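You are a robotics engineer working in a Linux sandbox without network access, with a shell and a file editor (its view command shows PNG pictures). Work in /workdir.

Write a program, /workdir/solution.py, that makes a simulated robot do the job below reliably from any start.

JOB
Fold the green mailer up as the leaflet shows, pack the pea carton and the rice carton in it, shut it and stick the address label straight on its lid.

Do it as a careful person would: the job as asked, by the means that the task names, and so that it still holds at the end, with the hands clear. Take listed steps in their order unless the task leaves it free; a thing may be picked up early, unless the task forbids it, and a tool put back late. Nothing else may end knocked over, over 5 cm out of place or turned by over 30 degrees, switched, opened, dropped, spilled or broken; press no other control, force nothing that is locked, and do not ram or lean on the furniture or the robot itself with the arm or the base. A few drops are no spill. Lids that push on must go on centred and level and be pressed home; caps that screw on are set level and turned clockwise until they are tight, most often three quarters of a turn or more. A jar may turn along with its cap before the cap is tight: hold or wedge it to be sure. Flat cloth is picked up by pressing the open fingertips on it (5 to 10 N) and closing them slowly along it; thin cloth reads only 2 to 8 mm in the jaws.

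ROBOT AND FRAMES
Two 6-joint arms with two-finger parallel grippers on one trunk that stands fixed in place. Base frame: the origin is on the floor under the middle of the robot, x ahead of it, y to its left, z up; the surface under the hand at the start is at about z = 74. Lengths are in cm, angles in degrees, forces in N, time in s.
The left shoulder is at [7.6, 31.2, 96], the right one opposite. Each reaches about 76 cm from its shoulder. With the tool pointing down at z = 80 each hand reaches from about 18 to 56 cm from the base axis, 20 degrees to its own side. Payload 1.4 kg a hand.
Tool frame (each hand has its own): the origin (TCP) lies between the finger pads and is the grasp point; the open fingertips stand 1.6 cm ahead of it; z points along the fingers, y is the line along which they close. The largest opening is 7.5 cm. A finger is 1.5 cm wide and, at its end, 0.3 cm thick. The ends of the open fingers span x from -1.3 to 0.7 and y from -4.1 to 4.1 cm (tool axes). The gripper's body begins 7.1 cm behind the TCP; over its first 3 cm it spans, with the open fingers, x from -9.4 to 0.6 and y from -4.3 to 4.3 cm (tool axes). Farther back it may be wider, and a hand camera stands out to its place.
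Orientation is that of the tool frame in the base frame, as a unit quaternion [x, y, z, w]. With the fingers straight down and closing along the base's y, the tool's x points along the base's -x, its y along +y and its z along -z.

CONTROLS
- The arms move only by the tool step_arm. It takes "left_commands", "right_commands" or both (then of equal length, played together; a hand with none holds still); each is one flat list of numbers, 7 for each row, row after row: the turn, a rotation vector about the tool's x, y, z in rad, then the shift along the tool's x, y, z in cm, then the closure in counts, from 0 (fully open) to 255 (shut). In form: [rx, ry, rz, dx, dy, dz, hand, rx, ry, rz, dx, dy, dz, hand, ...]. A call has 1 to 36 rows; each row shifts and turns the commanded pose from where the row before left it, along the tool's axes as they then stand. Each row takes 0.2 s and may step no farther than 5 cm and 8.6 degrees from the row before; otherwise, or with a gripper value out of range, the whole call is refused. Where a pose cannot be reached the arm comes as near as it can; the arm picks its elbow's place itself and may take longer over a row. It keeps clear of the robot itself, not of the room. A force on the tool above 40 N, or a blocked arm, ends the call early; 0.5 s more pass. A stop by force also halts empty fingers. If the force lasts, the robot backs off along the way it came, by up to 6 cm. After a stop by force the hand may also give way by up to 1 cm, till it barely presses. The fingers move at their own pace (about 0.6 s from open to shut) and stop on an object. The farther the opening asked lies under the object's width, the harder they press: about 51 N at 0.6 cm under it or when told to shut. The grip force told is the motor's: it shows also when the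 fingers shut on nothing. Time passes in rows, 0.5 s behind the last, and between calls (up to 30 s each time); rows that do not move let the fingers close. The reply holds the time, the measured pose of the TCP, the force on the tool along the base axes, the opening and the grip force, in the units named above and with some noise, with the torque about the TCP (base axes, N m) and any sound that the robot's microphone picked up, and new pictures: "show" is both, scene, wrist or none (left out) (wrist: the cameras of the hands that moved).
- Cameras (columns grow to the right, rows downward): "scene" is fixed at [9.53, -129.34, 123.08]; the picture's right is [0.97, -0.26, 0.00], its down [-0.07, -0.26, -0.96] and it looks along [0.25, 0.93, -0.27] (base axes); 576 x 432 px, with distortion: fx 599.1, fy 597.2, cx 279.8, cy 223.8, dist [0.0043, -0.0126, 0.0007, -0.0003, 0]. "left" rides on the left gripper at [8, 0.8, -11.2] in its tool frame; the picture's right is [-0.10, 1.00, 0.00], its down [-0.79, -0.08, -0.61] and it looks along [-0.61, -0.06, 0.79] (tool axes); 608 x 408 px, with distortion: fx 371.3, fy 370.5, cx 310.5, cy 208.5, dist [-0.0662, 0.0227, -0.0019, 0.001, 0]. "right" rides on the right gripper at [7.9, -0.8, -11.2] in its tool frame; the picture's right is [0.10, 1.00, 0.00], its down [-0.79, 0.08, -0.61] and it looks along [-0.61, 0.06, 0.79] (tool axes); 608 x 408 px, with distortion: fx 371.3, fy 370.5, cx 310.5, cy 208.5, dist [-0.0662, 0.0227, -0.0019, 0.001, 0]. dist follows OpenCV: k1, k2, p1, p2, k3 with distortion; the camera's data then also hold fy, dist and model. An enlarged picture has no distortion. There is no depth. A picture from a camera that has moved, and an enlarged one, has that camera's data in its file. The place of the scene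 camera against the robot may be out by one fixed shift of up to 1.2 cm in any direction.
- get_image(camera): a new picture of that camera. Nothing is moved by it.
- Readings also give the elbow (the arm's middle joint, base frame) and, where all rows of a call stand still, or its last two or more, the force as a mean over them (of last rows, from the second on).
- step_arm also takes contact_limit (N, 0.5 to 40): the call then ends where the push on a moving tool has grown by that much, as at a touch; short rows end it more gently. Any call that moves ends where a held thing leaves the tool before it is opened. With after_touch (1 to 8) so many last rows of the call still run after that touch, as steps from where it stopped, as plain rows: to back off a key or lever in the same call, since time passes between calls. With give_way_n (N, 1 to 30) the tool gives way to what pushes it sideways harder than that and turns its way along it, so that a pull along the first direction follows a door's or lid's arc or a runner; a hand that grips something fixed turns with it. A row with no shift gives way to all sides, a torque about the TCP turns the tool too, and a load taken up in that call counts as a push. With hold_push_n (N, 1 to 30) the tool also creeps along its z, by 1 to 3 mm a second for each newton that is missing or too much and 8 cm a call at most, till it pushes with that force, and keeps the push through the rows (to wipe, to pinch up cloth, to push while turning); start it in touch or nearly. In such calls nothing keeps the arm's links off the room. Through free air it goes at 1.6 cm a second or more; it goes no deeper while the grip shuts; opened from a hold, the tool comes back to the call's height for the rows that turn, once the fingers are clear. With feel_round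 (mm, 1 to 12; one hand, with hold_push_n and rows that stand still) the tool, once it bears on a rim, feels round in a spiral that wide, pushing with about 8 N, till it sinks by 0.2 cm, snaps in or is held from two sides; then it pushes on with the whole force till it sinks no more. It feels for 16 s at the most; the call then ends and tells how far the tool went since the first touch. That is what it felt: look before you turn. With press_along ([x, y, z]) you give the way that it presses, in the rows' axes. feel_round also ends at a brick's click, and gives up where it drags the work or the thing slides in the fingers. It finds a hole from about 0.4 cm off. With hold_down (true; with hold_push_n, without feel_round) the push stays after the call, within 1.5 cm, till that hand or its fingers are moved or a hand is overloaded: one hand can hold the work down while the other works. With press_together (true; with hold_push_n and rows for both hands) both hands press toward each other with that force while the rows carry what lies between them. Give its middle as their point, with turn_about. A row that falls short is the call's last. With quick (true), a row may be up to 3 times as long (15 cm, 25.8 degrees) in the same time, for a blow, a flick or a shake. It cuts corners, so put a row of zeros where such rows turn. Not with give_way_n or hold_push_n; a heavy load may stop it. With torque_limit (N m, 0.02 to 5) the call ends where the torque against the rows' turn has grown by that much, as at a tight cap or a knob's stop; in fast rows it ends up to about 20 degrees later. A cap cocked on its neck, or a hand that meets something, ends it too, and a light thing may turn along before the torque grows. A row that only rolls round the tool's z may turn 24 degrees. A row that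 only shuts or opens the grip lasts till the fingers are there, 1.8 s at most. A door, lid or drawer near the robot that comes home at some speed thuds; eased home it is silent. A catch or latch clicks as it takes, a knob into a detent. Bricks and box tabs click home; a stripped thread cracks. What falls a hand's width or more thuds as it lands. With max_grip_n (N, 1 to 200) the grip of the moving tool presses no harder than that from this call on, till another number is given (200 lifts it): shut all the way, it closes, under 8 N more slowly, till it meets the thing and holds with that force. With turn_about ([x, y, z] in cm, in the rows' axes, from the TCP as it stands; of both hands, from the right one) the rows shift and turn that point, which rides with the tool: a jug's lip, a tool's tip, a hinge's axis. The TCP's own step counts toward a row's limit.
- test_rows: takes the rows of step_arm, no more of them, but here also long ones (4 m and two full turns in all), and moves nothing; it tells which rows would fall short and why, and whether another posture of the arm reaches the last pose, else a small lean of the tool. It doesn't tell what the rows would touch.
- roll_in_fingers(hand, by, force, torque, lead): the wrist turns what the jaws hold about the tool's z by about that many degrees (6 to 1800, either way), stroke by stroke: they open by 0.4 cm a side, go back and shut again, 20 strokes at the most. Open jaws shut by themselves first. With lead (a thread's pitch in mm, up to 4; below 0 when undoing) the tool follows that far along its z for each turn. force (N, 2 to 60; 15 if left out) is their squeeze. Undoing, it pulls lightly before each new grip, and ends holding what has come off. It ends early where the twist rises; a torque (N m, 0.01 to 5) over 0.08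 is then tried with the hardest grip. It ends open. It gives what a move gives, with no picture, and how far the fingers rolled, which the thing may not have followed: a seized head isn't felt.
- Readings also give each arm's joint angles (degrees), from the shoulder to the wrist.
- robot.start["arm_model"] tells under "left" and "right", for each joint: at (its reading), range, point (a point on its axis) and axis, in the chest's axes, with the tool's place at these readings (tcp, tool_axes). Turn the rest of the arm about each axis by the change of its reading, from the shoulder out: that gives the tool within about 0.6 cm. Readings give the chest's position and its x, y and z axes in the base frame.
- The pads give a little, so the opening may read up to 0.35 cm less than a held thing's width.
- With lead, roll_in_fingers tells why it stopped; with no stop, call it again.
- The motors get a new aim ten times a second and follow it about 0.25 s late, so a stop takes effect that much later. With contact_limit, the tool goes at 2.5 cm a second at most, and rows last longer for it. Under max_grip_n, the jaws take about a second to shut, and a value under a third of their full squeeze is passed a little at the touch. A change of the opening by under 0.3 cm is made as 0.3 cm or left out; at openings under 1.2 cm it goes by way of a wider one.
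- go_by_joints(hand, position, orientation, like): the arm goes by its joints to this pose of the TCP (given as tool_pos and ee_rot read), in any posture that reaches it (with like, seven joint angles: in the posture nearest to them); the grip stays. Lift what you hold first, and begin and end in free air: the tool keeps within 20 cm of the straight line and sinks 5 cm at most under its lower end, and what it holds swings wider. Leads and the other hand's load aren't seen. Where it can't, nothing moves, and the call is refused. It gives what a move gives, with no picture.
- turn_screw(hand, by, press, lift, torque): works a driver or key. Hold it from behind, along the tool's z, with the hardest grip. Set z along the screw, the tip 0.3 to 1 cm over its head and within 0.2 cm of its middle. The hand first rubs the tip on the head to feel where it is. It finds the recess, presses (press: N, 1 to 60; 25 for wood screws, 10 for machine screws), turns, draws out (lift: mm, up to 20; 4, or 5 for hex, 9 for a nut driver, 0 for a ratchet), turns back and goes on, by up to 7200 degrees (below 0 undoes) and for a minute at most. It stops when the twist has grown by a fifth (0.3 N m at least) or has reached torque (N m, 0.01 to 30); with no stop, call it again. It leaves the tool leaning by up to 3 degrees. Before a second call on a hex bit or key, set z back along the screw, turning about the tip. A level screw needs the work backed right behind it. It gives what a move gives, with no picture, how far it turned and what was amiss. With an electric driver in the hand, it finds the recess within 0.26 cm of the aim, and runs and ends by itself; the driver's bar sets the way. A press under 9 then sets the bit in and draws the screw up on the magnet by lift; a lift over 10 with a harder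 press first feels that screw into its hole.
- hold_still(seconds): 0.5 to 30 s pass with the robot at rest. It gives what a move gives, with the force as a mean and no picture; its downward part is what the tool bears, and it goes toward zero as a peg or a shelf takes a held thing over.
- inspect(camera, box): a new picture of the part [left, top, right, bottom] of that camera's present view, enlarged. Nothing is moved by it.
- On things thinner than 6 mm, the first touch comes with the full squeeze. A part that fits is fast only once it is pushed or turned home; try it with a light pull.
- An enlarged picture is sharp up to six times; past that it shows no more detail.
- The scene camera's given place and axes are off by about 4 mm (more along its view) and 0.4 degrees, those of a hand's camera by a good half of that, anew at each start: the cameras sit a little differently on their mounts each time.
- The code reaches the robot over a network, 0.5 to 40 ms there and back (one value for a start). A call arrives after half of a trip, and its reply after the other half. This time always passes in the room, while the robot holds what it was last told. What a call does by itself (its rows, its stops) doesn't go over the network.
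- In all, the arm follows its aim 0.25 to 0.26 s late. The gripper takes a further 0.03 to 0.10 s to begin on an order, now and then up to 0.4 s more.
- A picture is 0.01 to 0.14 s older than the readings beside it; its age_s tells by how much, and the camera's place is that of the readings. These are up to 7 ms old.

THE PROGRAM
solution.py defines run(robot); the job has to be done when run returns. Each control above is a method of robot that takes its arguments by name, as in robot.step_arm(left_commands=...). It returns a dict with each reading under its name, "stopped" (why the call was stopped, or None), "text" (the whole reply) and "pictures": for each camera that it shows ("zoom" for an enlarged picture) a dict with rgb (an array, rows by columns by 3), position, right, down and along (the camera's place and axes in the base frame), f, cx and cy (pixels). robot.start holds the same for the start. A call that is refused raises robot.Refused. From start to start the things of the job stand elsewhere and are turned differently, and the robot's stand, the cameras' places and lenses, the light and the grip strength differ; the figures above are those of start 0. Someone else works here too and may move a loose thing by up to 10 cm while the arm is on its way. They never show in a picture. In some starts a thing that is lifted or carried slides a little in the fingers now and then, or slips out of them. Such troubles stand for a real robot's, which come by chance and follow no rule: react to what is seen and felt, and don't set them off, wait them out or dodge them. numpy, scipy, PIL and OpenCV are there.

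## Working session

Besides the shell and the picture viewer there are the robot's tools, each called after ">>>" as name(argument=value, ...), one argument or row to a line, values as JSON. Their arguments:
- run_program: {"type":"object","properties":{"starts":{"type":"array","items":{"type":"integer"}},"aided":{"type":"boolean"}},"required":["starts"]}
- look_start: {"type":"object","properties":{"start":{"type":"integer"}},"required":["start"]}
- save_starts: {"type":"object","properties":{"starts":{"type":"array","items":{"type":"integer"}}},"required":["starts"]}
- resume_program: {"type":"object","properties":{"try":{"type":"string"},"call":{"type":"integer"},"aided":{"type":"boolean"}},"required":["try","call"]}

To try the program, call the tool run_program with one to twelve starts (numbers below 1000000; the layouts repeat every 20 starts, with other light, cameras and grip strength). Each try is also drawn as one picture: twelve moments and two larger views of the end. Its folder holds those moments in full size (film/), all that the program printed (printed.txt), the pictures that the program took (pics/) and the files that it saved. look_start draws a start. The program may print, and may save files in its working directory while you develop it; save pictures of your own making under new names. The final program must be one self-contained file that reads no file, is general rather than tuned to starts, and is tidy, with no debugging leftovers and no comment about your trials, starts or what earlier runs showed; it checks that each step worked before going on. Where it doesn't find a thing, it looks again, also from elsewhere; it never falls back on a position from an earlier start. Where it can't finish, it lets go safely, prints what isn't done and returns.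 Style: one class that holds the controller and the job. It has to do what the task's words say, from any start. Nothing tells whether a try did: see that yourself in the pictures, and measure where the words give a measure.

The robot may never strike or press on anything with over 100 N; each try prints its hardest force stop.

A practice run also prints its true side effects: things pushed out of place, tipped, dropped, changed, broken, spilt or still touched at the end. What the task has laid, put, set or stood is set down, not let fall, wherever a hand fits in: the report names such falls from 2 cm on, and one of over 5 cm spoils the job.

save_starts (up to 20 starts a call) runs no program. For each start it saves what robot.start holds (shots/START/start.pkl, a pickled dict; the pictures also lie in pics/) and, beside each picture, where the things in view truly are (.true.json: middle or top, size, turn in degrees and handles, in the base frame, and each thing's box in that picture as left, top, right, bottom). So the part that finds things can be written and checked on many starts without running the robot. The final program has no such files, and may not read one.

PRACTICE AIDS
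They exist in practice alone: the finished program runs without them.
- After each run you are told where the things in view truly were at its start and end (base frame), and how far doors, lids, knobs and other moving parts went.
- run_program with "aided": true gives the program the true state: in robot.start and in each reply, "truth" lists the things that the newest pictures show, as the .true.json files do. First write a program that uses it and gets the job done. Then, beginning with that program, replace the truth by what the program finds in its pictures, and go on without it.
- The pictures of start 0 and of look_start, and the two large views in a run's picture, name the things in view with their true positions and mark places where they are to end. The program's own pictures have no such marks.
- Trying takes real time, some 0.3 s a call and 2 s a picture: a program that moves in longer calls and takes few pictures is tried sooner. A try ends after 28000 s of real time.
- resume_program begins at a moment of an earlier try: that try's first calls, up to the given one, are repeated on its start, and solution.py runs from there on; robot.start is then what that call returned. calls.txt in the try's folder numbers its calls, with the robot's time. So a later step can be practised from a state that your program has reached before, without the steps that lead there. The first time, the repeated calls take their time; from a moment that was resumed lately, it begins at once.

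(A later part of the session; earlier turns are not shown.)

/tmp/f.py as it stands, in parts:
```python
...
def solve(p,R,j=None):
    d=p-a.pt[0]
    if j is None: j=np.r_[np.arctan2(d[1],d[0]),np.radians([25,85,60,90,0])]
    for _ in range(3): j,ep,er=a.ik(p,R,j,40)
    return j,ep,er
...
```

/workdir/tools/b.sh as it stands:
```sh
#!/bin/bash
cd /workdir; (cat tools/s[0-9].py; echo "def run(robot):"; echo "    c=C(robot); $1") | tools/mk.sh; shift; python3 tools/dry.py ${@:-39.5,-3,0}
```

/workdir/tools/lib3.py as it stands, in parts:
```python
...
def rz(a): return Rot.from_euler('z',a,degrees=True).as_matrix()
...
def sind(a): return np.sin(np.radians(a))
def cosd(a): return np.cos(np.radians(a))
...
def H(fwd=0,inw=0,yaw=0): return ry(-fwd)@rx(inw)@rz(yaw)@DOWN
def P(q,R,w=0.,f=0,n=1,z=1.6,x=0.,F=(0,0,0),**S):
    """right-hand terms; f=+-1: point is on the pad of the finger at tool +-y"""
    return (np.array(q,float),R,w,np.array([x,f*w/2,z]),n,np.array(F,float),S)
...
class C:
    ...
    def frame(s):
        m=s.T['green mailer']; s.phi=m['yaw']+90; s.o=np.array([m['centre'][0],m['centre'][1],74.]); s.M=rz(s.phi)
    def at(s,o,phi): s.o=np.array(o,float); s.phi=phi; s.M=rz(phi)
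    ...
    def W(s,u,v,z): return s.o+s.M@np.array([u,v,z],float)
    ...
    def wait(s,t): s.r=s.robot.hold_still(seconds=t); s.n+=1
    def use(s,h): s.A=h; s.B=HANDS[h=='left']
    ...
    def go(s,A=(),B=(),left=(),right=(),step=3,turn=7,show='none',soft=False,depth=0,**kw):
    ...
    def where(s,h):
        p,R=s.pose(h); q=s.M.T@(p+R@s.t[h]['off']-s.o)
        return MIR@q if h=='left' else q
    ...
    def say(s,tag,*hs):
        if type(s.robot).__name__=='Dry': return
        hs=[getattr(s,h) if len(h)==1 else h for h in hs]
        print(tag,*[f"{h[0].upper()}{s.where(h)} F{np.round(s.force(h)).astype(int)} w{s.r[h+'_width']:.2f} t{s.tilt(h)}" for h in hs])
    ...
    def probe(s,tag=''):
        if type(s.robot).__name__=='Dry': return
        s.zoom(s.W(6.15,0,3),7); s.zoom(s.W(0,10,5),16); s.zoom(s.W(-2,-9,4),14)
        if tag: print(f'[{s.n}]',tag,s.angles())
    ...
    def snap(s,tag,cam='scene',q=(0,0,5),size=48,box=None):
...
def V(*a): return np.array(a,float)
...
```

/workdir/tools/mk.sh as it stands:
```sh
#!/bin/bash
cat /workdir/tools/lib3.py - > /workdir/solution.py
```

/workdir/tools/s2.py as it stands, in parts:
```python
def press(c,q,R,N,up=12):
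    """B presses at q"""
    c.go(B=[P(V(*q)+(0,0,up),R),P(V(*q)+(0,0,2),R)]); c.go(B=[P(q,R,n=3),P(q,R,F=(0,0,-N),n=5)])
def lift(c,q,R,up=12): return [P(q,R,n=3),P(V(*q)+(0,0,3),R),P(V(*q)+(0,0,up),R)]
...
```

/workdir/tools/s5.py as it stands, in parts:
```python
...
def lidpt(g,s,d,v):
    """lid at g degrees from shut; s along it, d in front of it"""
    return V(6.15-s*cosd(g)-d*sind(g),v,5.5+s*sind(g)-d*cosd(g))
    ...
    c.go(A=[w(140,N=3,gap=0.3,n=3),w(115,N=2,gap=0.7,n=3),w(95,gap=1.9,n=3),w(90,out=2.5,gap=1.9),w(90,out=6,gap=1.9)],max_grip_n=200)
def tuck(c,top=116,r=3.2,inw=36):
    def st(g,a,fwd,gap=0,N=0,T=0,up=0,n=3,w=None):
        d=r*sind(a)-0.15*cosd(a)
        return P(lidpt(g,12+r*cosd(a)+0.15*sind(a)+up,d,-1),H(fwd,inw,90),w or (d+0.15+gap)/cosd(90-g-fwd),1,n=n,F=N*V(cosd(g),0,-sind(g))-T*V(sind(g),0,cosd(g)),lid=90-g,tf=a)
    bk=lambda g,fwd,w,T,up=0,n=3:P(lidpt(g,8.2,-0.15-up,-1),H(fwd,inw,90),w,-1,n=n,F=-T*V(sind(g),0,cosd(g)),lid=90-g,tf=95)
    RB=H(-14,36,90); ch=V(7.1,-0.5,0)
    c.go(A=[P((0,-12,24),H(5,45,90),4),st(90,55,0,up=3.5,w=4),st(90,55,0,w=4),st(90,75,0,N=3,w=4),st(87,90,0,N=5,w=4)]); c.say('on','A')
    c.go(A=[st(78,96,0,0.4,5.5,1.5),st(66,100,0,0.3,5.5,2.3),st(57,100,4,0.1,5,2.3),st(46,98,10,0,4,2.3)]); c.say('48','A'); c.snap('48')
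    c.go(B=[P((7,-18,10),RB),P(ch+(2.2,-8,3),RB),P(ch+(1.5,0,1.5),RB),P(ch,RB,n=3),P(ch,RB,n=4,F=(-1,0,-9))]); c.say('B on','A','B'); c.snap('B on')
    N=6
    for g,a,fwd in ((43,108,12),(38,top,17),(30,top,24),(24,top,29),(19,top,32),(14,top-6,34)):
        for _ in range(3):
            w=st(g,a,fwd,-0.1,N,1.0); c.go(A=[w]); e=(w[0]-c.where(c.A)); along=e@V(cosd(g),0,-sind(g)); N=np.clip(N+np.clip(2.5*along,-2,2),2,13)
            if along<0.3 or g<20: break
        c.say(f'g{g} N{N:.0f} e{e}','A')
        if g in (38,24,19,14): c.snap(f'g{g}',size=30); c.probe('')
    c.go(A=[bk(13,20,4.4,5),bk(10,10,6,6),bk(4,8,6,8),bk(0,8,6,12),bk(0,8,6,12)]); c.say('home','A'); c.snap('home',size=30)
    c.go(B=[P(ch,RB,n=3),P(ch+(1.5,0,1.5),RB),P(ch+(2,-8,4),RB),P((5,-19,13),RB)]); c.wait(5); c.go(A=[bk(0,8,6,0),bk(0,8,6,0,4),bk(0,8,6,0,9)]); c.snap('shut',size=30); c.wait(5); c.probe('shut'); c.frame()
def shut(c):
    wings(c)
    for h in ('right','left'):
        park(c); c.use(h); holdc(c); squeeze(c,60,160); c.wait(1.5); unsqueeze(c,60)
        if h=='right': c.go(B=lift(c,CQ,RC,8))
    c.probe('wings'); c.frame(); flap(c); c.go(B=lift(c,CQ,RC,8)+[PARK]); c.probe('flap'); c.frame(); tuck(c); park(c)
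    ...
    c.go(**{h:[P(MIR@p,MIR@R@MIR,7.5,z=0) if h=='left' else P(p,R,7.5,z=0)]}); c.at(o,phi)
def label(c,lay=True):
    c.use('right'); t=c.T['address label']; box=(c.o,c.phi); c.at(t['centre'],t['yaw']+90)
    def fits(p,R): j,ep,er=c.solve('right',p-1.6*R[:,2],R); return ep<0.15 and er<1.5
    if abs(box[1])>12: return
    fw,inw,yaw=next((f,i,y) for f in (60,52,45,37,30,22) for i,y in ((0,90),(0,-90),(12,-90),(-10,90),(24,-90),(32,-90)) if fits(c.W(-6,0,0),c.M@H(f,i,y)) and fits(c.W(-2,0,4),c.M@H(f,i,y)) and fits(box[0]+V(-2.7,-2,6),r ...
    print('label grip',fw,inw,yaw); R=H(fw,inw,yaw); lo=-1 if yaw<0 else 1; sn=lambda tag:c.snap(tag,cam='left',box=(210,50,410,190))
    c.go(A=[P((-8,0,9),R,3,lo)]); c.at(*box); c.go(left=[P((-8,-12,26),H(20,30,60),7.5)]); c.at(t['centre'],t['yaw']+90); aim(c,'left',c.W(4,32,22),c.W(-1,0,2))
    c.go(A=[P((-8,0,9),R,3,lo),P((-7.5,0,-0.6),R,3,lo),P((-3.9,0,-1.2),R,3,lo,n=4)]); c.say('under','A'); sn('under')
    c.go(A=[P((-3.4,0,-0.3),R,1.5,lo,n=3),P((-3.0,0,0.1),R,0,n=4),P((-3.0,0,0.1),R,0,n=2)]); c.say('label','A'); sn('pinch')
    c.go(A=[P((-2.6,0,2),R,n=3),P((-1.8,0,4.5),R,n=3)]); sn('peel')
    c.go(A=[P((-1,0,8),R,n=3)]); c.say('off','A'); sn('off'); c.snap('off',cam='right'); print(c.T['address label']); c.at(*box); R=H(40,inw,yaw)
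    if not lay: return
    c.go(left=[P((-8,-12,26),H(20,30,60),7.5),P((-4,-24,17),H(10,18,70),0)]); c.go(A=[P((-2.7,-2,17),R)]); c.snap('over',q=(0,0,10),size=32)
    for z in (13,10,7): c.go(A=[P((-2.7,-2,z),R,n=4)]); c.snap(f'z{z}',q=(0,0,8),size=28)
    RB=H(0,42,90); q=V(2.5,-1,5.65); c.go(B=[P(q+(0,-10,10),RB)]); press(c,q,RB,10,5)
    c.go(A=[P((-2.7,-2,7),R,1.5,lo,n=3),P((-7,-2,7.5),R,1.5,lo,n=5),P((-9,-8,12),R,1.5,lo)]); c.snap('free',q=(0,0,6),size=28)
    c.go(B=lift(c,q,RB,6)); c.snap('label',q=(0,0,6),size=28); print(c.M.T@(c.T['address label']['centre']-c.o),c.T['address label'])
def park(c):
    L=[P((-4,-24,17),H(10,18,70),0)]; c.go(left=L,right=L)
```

View /workdir/runs/067_start0/sheet0.png

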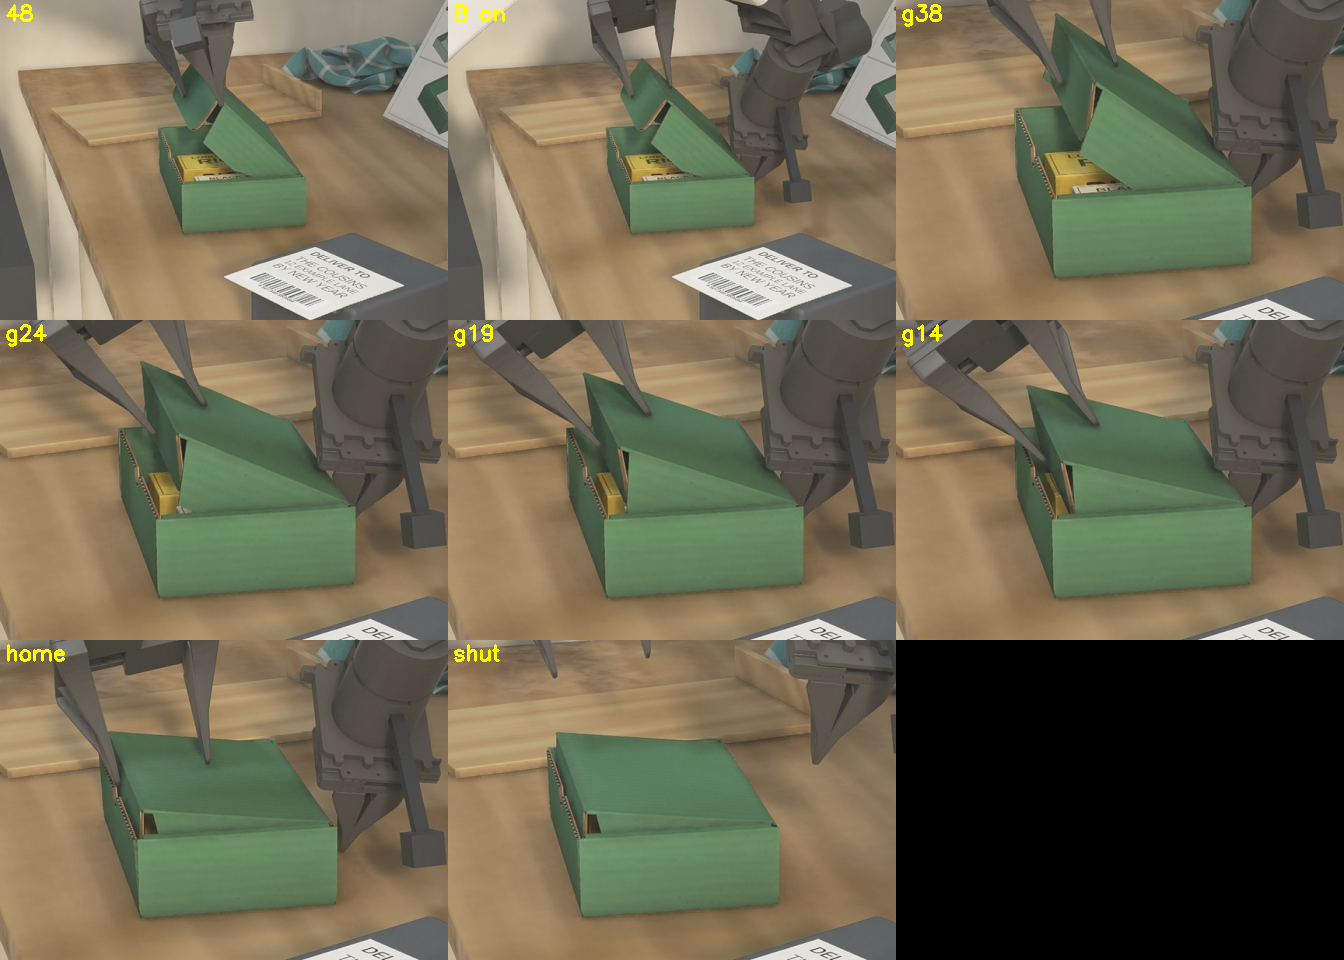

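```bash
cd /workdir
python3 - <<'EOF'
s=open('tools/s5.py').read()
a=s.index("def tuck("); b=s.index("def shut(")
s=s[:a]+'''def tuck(c,r=3.3,inw=36):
    def st(g,a,fwd,w,N=0,T=0,up=0,n=3):
        d=r*sind(a)-0.15*cosd(a)
        return P(lidpt(g,12+r*cosd(a)+0.15*sind(a)+up,d,-1),H(fwd,inw,90),w,1,n=n,F=N*V(cosd(g),0,-sind(g))-T*V(sind(g),0,cosd(g)),lid=90-g,tf=a)
    bk=lambda g,fwd,w,T,up=0,n=3:P(lidpt(g,9,-0.15-up,-1),H(fwd,inw,90),w,-1,n=n,F=(0,0,-T),lid=90-g,tf=95)
    c.go(A=[P((0,-12,24),H(5,45,90),4),st(90,55,0,4,up=3.5),st(90,55,0,4),st(90,75,0,4,3),st(87,90,0,4,5)]); c.say('on','A')
    c.go(A=[st(78,96,0,4,5.5,1.5),st(66,102,0,3.9,5.5,2.3),st(56,110,2,3.7,5,2.3),st(46,118,11,3.45,4,2.3)]); c.say('46','A'); c.snap('46')
    c.go(A=[st(36,120,20,3.45,3,2.3),st(26,120,30,3.45,2.5,2.3),st(19,120,35,3.45,2,2.3),st(14,118,36,3.5,2,2.5)]); c.say('14','A'); c.snap('14',size=30); c.probe('14')
    c.go(A=[bk(10,36,4.6,5),bk(5,36,6.5,7),bk(0,32,7,11),bk(0,32,7,11)]); c.say('home','A'); c.snap('home',size=30)
    R=H(12,24,90); q=V(-4.2,-1,5.65); c.go(A=[bk(0,32,7,0),bk(0,32,7,0,3),P(q+(0,0,3),R)]); c.probe('free'); c.frame()
    c.go(A=[P(q+(0,0,1),R),P(q,R,n=3),P(q,R,n=5,F=(0,0,-15)),P(q,R,n=4,F=(0,0,-15))]); c.say('press','A'); c.probe('press')
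    c.go(A=lift(c,q,R,8)); c.snap('shut',size=30); c.wait(5); c.probe('shut'); c.frame()
'''+s[b:]
a=s.index("def label("); b=s.index("def park(")
s=s[:a]+'''def label(c,inw=27):
    c.use('right'); t=c.T['address label']; box=(c.o,c.phi); c.at(t['centre'],t['yaw']+90)
    def fits(q,R): j,ep,er=c.solve('right',c.W(*q)-1.6*c.M@R[:,2],c.M@R); return ep<0.15 and er<1.5
    fw=next((f for f in (45,40,35,30) if fits((-5,0,-2),H(f,inw,-90)) and fits((-4,0,5),H(f,inw,-90))),25); print('label grip',fw)
    R=H(fw,inw,-90); e=V(-sind(fw),0,cosd(fw)); HG=V(-1.55,0,0); z=-1.4*cosd(fw)/sind(fw); w=min((1.4-z)/sind(fw),7.5)
    c.go(A=[P((-8,0,9),R,w,-1),P((-7,0,z),R,w,-1),P((-3.5,0,z),R,w,-1,n=3),P((-3.3,0,1.0),R,w-1,-1,n=4),P(HG+1.4*e,R,0.5,n=5),P(HG+1.4*e,R,0.5,n=2)]); c.snap('round',cam='right')
    c.go(A=[P(HG,R,0.5,n=4,F=-3*e)]); q=c.where(c.A)+0.3*e; c.go(A=[P(q,R,0.5,n=2),P(q,R,0,n=6)]); c.say('pinch','A'); q=c.where(c.A)
    for a in (-19,19,-26,26):
        c.go(A=[P(q,R@rz(a),n=5),P(q,R,n=4),P(q+(0,0,1.8),R,n=4)]); c.say(f'twist{a}','A')
        if c.where(c.A)[2]-q[2]>1.2: break
        c.go(A=[P(q,R,n=3)])
    c.go(A=[P(q+(-1,0,9),R)]); c.snap('off',cam='right'); c.at(*box); R=H(40,inw,-90); v=-2
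    arc=lambda t,up=0,n=3,N=0:P((4.75-6.0*cosd(t),v,5.75+6.0*sind(t)+up),R,n=n,F=(0,0,-N))
    c.go(A=[arc(50,6),arc(50,1.5)]); c.snap('over',q=(0,0,8),size=30)
    for t in (50,35,18): c.go(A=[arc(t)]); c.snap(f't{t}',q=(0,0,8),size=28); print(c.M.T@(c.T['address label']['centre']-c.o))
    c.go(A=[arc(2,N=3)]); c.say('laid','A'); c.snap('laid',q=(0,0,8),size=28)
    RB=H(0,42,90); q=V(3,-0.5,5.65); c.go(B=[P(q+(0,-10,10),RB)]); press(c,q,RB,10,5); m=c.where(c.A)
    c.go(A=[P(m,R,1,n=4),P(m+4*V(-sind(40),0,cosd(40)),R,1,n=5),P((-9,-8,14),R,1)]); c.snap('free',q=(0,0,6),size=28)
    c.go(B=lift(c,q,RB,6)); c.snap('label',q=(0,0,6),size=28); print(c.M.T@(c.T['address label']['centre']-c.o),c.T['address label'])
'''+s[b:]
open('tools/s5.py','w').write(s)
EOF
tools/b.sh "c.shape(bw=90,fw=90,fe=90,be=90,row=90,rwt=90,riw=90,low=90,lwt=90,liw=90,lw=90,tf=55); c.use('left'); tuck(c); park(c); label(c); park(c); print(c.most)" 41.4,-2.3,-2 38.5,4,0 38.5,-12,0 2>&1 | cut -c1-220 | grep -v "^\[" | tail -40
```

```text
  call 19/3: R:riw 0.4 finger r3
-- laid   call 20/5: R:riw 0.4 finger r2
  call 21/5: R:riw 0.4 finger r2
  call 22/8: R:riw 0.4 finger r2
  call 23/13: R:rwt 0.1 finger r4
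-- free -- label [ -2.9 -41.8   8.4] {'name': 'address label', 'centre': [37, -44, 82.4], 'yaw': -67}
t 69
== 38.5,4,0
-- 46 -- 14 -- home -- shut label grip 45
-- round -- off    short right 0.0cm 4deg
-- over    short right 0.0cm 4deg
-- t50 [ -1.5 -48.    8.4]
   short right 0.1cm 5deg
-- t35 [ -1.5 -48.    8.4]
   short right 0.1cm 5deg
-- t18 [ -1.5 -48.    8.4]
   short right 0.1cm 5deg
-- laid    short right 0.1cm 7deg
  call 23/13: R:rwt 0.4 finger r2; R:row 0.3 finger r4
-- free -- label [ -1.5 -48.    8.4] {'name': 'address label', 'centre': [37, -44, 82.4], 'yaw': -67}
t 69
== 38.5,-12,0
  call 1/29: touch 0.1 body-body r20; left speed -28.8 j3 r19; arms 2.9 m4-m5 r24
  call 2/12: touch -0.1 m5-finger r10
-- 46   call 3/12: touch 0.3 m5-finger r2
-- 14 -- home   call 5/10: touch -3.0 m5-finger r10; arms 0.4 m5-wrist r10
  call 6/13: touch -2.8 m5-finger r1; arms 2.6 m5-wrist r0
  call 7/6: touch -3.1 m5-body r6; arms -1.8 m5-wrist r6
-- shut   call 8/11: arms 1.9 m5-wrist r0
label grip 45
-- round -- off -- over -- t50 [ -1.5 -32.    8.4]
-- t35 [ -1.5 -32.    8.4]
-- t18 [ -1.5 -32.    8.4]
  call 19/3: R:riw 0.4 finger r3
-- laid   call 20/5: R:riw 0.4 finger r2
  call 21/5: R:riw 0.4 finger r2
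  call 22/8: R:riw 0.4 finger r2
  call 23/13: R:rwt 0.1 finger r4
-- free -- label [ -1.5 -32.    8.4] {'name': 'address label', 'centre': [37, -44, 82.4], 'yaw': -67}
t 69
```

>>> resume_program(
  try="066_start0",
  call=282,
  aided=true,
)

```text
start 0: the program ran to its end; ended at 613 s after 54 calls; force stops 0; side effects: none; picture: runs/068_start0/film.png
truly, at the start (base frame, cm): green mailer middle [42.0, -0.3, 74.1], turned -75.0 degrees; pea carton middle [38.1, 30.7, 76.3], turned -78.0 degrees; green mailer inside top [42.4, -0.2, 74.3], turned -75.0 degrees; rice carton middle [49.0, 32.3, 76.3], turned -85.0 degrees; address label middle [36.8, -44.4, 82.4], turned -67.0 degrees; green mailer right front ear middle [36.9, -14.8, 74.1], turned to -0.0 degrees (shut 90.0, open 0.0); green mailer front wall middle [33.5, -2.6, 74.1], turned to 0.0 degrees (shut 90.0, open 0.0); green mailer right outer wall middle [45.4, -12.8, 74.1], turned to 0.0 degrees (shut 90.0, open 0.0); green mailer right wall top middle [46.2, -15.7, 74.1], turned to 0.0 degrees (shut 90.0, open 0.0); green mailer right inner wall middle [46.9, -18.5, 74.1], turned to 0.0 degrees (shut 90.0, open 0.0); green mailer left front ear middle [30.3, 9.7, 74.1], turned to -0.0 degrees (shut 90.0, open 0.0); green mailer right back ear middle [53.7, -10.3, 74.1], turned to 0.0 degrees (shut 90.0, open 0.0); green mailer back wall middle [50.5, 2.0, 74.1], turned to -0.0 degrees (shut 90.0, open 0.0); green mailer left outer wall middle [38.6, 12.3, 74.1], turned to 0.0 degrees (shut 90.0, open 0.0); parcel goods board middle [43.6, 31.5, 75.9], turned -81.0 degrees; green mailer left wall top middle [37.8, 15.2, 74.1], turned to 0.0 degrees (shut 90.0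, open 0.0)
truly, at the end (base frame, cm): green mailer middle [41.8, -1.9, 74.1], turned -94.0 degrees; pea carton middle [42.2, -5.5, 75.7], turned -4.0 degrees; green mailer inside top [42.2, -1.9, 74.3], turned -94.0 degrees; rice carton middle [41.8, 2.3, 75.7], turned -4.0 degrees; address label middle [42.2, -2.9, 79.4], turned -91.0 degrees; green mailer left wall top middle [42.6, 8.1, 79.5], turned to 82.5 degrees (shut 90.0, open 0.0); parcel goods board middle [43.6, 31.5, 75.9], turned -81.0 degrees; green mailer right wall top middle [41.0, -11.9, 79.5], turned to 83.9 degrees (shut 90.0, open 0.0); green mailer left outer wall middle [42.6, 8.5, 76.8], turned to 89.5 degrees (shut 90.0, open 0.0); green mailer left inner wall middle [42.6, 7.7, 76.9], turned to 96.7 degrees (shut 90.0, open 0.0); green mailer left lid wing middle [42.5, 7.3, 77.3], turned to 91.2 degrees (shut 90.0, open 0.0); green mailer right front ear middle [37.6, -11.6, 76.7], turned to 89.5 degrees (shut 90.0, open 0.0); green mailer right outer wall middle [41.0, -12.2, 76.8], turned to 89.5 degrees (shut 90.0, open 0.0); green mailer right inner wall middle [41.1, -11.5, 76.9], turned to 95.3 degrees (shut 90.0, open 0.0); green mailer right lid wing middle [41.1, -10.9, 77.3], turned to 92.6 degrees (shut 90.0, open 0.0); label feeder middle [40.2, -42.9, 78.6], turned -67.0 degrees
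truly, parts that move: green mailer right front ear turns from 90 (shut) to 0 (open) degrees: -0 at the start, -0 to 89.5 on the way, 89.5 at the end; green mailer front wall turns from 90 (shut) to 0 (open) degrees: 0 at the start, 0 to 90.5 on the way, 89.4 at the end; green mailer right outer wall turns from 90 (shut) to 0 (open) degrees: 0 at the start, 0 to 89.5 on the way, 89.5 at the end; green mailer right wall top turns from 90 (shut) to 0 (open) degrees: 0 at the start, 0 to 83.9 on the way, 83.9 at the end; green mailer right inner wall turns from 90 (shut) to 0 (open) degrees: 0 at the start, 0 to 95.3 on the way, 95.3 at the end; green mailer left front ear turns from 90 (shut) to 0 (open) degrees: -0 at the start, -0 to 89.5 on the way, 89.5 at the end; green mailer right back ear turns from 90 (shut) to 0 (open) degrees: 0 at the start, 0 to 0 on the way, 0 at the end; green mailer back wall turns from 90 (shut) to 0 (open) degrees: -0 at the start, -0 to 91.4 on the way, 90.7 at the end
t=82 l=76 rfe=90 riw=95 rlw=93 row=90 rwt=84 tf=104
home L[ 0.  -1.3  8.9] F[-4 -6 22] w6.89 t[42 36]
[13] home bw=90 fw=90 lbe=90 liw=97 llw=91 low=90 lwt=82 l=77 rfe=90 riw=95 rlw=93 row=90 rwt=84 tf=102 | 41.8 -2.0 -4.0 
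[17] free bw=90 fw=89 lbe=90 lfe=90 liw=97 llw=91 low=90 lwt=82 l=77 rfe=90 riw=95 rlw=93 row=90 rwt=84 tf=98
press L[-4.6 -1.1  5. ] F[ 0  1 14] w0.00 t[11 24]
[21] press bw=91 fw=89 lbe=90 lfe=90 liw=97 llw=91 low=90 lwt=82 l=91 rfe=90 riw=95 rlw=93 row=90 rwt=84 tf=88
[23] shut bw=91 fw=89 lbe=90 lfe=90 liw=97 llw=91 low=90 lwt=82 l=91 rfe=90 riw=95 rlw=93 row=90 rwt=84 tf=88 | 41.7 -1.9 -5.0 
[27] shut bw=91 fw=89 lbe=90 lfe=90 liw=97 llw=91 low=90 lwt=82 l=91 rfe=90 riw=95 rlw=93 row=90 rwt=84 tf=88
label grip 45
STOP stopped in row 36 (right hand): the held thing left the tool; the comm {'right': array([0.7, 0.9])}
   at stop L[ 28.9 -60.3   8.3] F[ 0  0 -1] w0.00 t[ 0 21] R[-2.5 -0.1  1.4] F[0 0 2] w0.49 t[46 27]
[31] round bw=91 fw=89 lbe=90 lfe=90 liw=97 llw=91 low=90 lwt=82 l=91 rfe=90 riw=95 rlw=93 row=90 rwt=84 tf=88 | 41.7 -1.9 -5.0 
pinch R[-2.2 -0.4  2.3] F[ 0 -2  1] w0.03 t[47 27]
twist-19 R[-1.9 -0.5  4.2] F[ 0 -1 -3] w0.03 t[45 27]
[36] off bw=91 fw=89 lbe=90 lfe=90 liw=97 llw=91 low=90 lwt=82 l=91 rfe=90 riw=95 rlw=93 row=90 rwt=84 tf=88 | 41.7 -1.9 -5.0 
[38] over bw=91 fw=89 lbe=90 lfe=90 liw=97 llw=91 low=90 lwt=82 l=91 rfe=90 riw=95 rlw=93 row=90 rwt=84 tf=88 | 41.7 -1.9 -5.0 
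[40] t50 bw=91 fw=89 lbe=90 lfe=90 liw=97 llw=91 low=90 lwt=82 l=91 rfe=90 riw=95 rlw=93 row=90 rwt=84 tf=88 | 41.7 -1.9 -5.0 
[ 3.1 -0.4 11.3]
[42] t35 bw=91 fw=89 lbe=90 lfe=90 liw=97 llw=91 low=90 lwt=82 l=91 rfe=90 riw=95 rlw=93 row=90 rwt=84 tf=88 | 41.7 -1.9 -5.0 
[ 2.  -0.4 10.1]
[44] t18 bw=91 fw=89 lbe=90 lfe=90 liw=97 llw=91 low=90 lwt=82 l=91 rfe=90 riw=95 rlw=93 row=90 rwt=84 tf=88 | 41.7 -1.9 -5.0 
[ 1.3 -0.6  8.5]
laid R[-1.6 -2.6  5.3] F[ 0 -3  7] w0.03 t[39 26]
[46] laid bw=91 fw=89 lbe=90 lfe=90 liw=97 llw=91 low=90 lwt=82 l=92 rfe=90 riw=95 rlw=93 row=90 rwt=84 tf=88 | 41.8 -1.8 -5.0 
   short right 0.1cm 4deg
[51] free bw=91 fw=89 lbe=90 lfe=90 liw=97 llw=91 low=90 lwt=82 l=92 rfe=90 riw=95 rlw=93 row=90 rwt=84 tf=88 | 41.8 -1.9 -4.0 
[53] label bw=91 fw=89 lbe=90 lfe=90 liw=97 llw=91 low=90 lwt=82 l=92 rfe=90 riw=95 rlw=93 row=90 rwt=84 tf=88 | 41.8 -1.9 -4.0 
[ 0.6 -1.   5.4] {'name': 'address label', 'centre': [42.2, -2.9, 79.4], 'size': [10.0, 9.2, 0.0], 'yaw': -91.0, 'tilt': 2, 'foot_top_z': [79.2, 79.6]}
[ 9.2 18. ]
```

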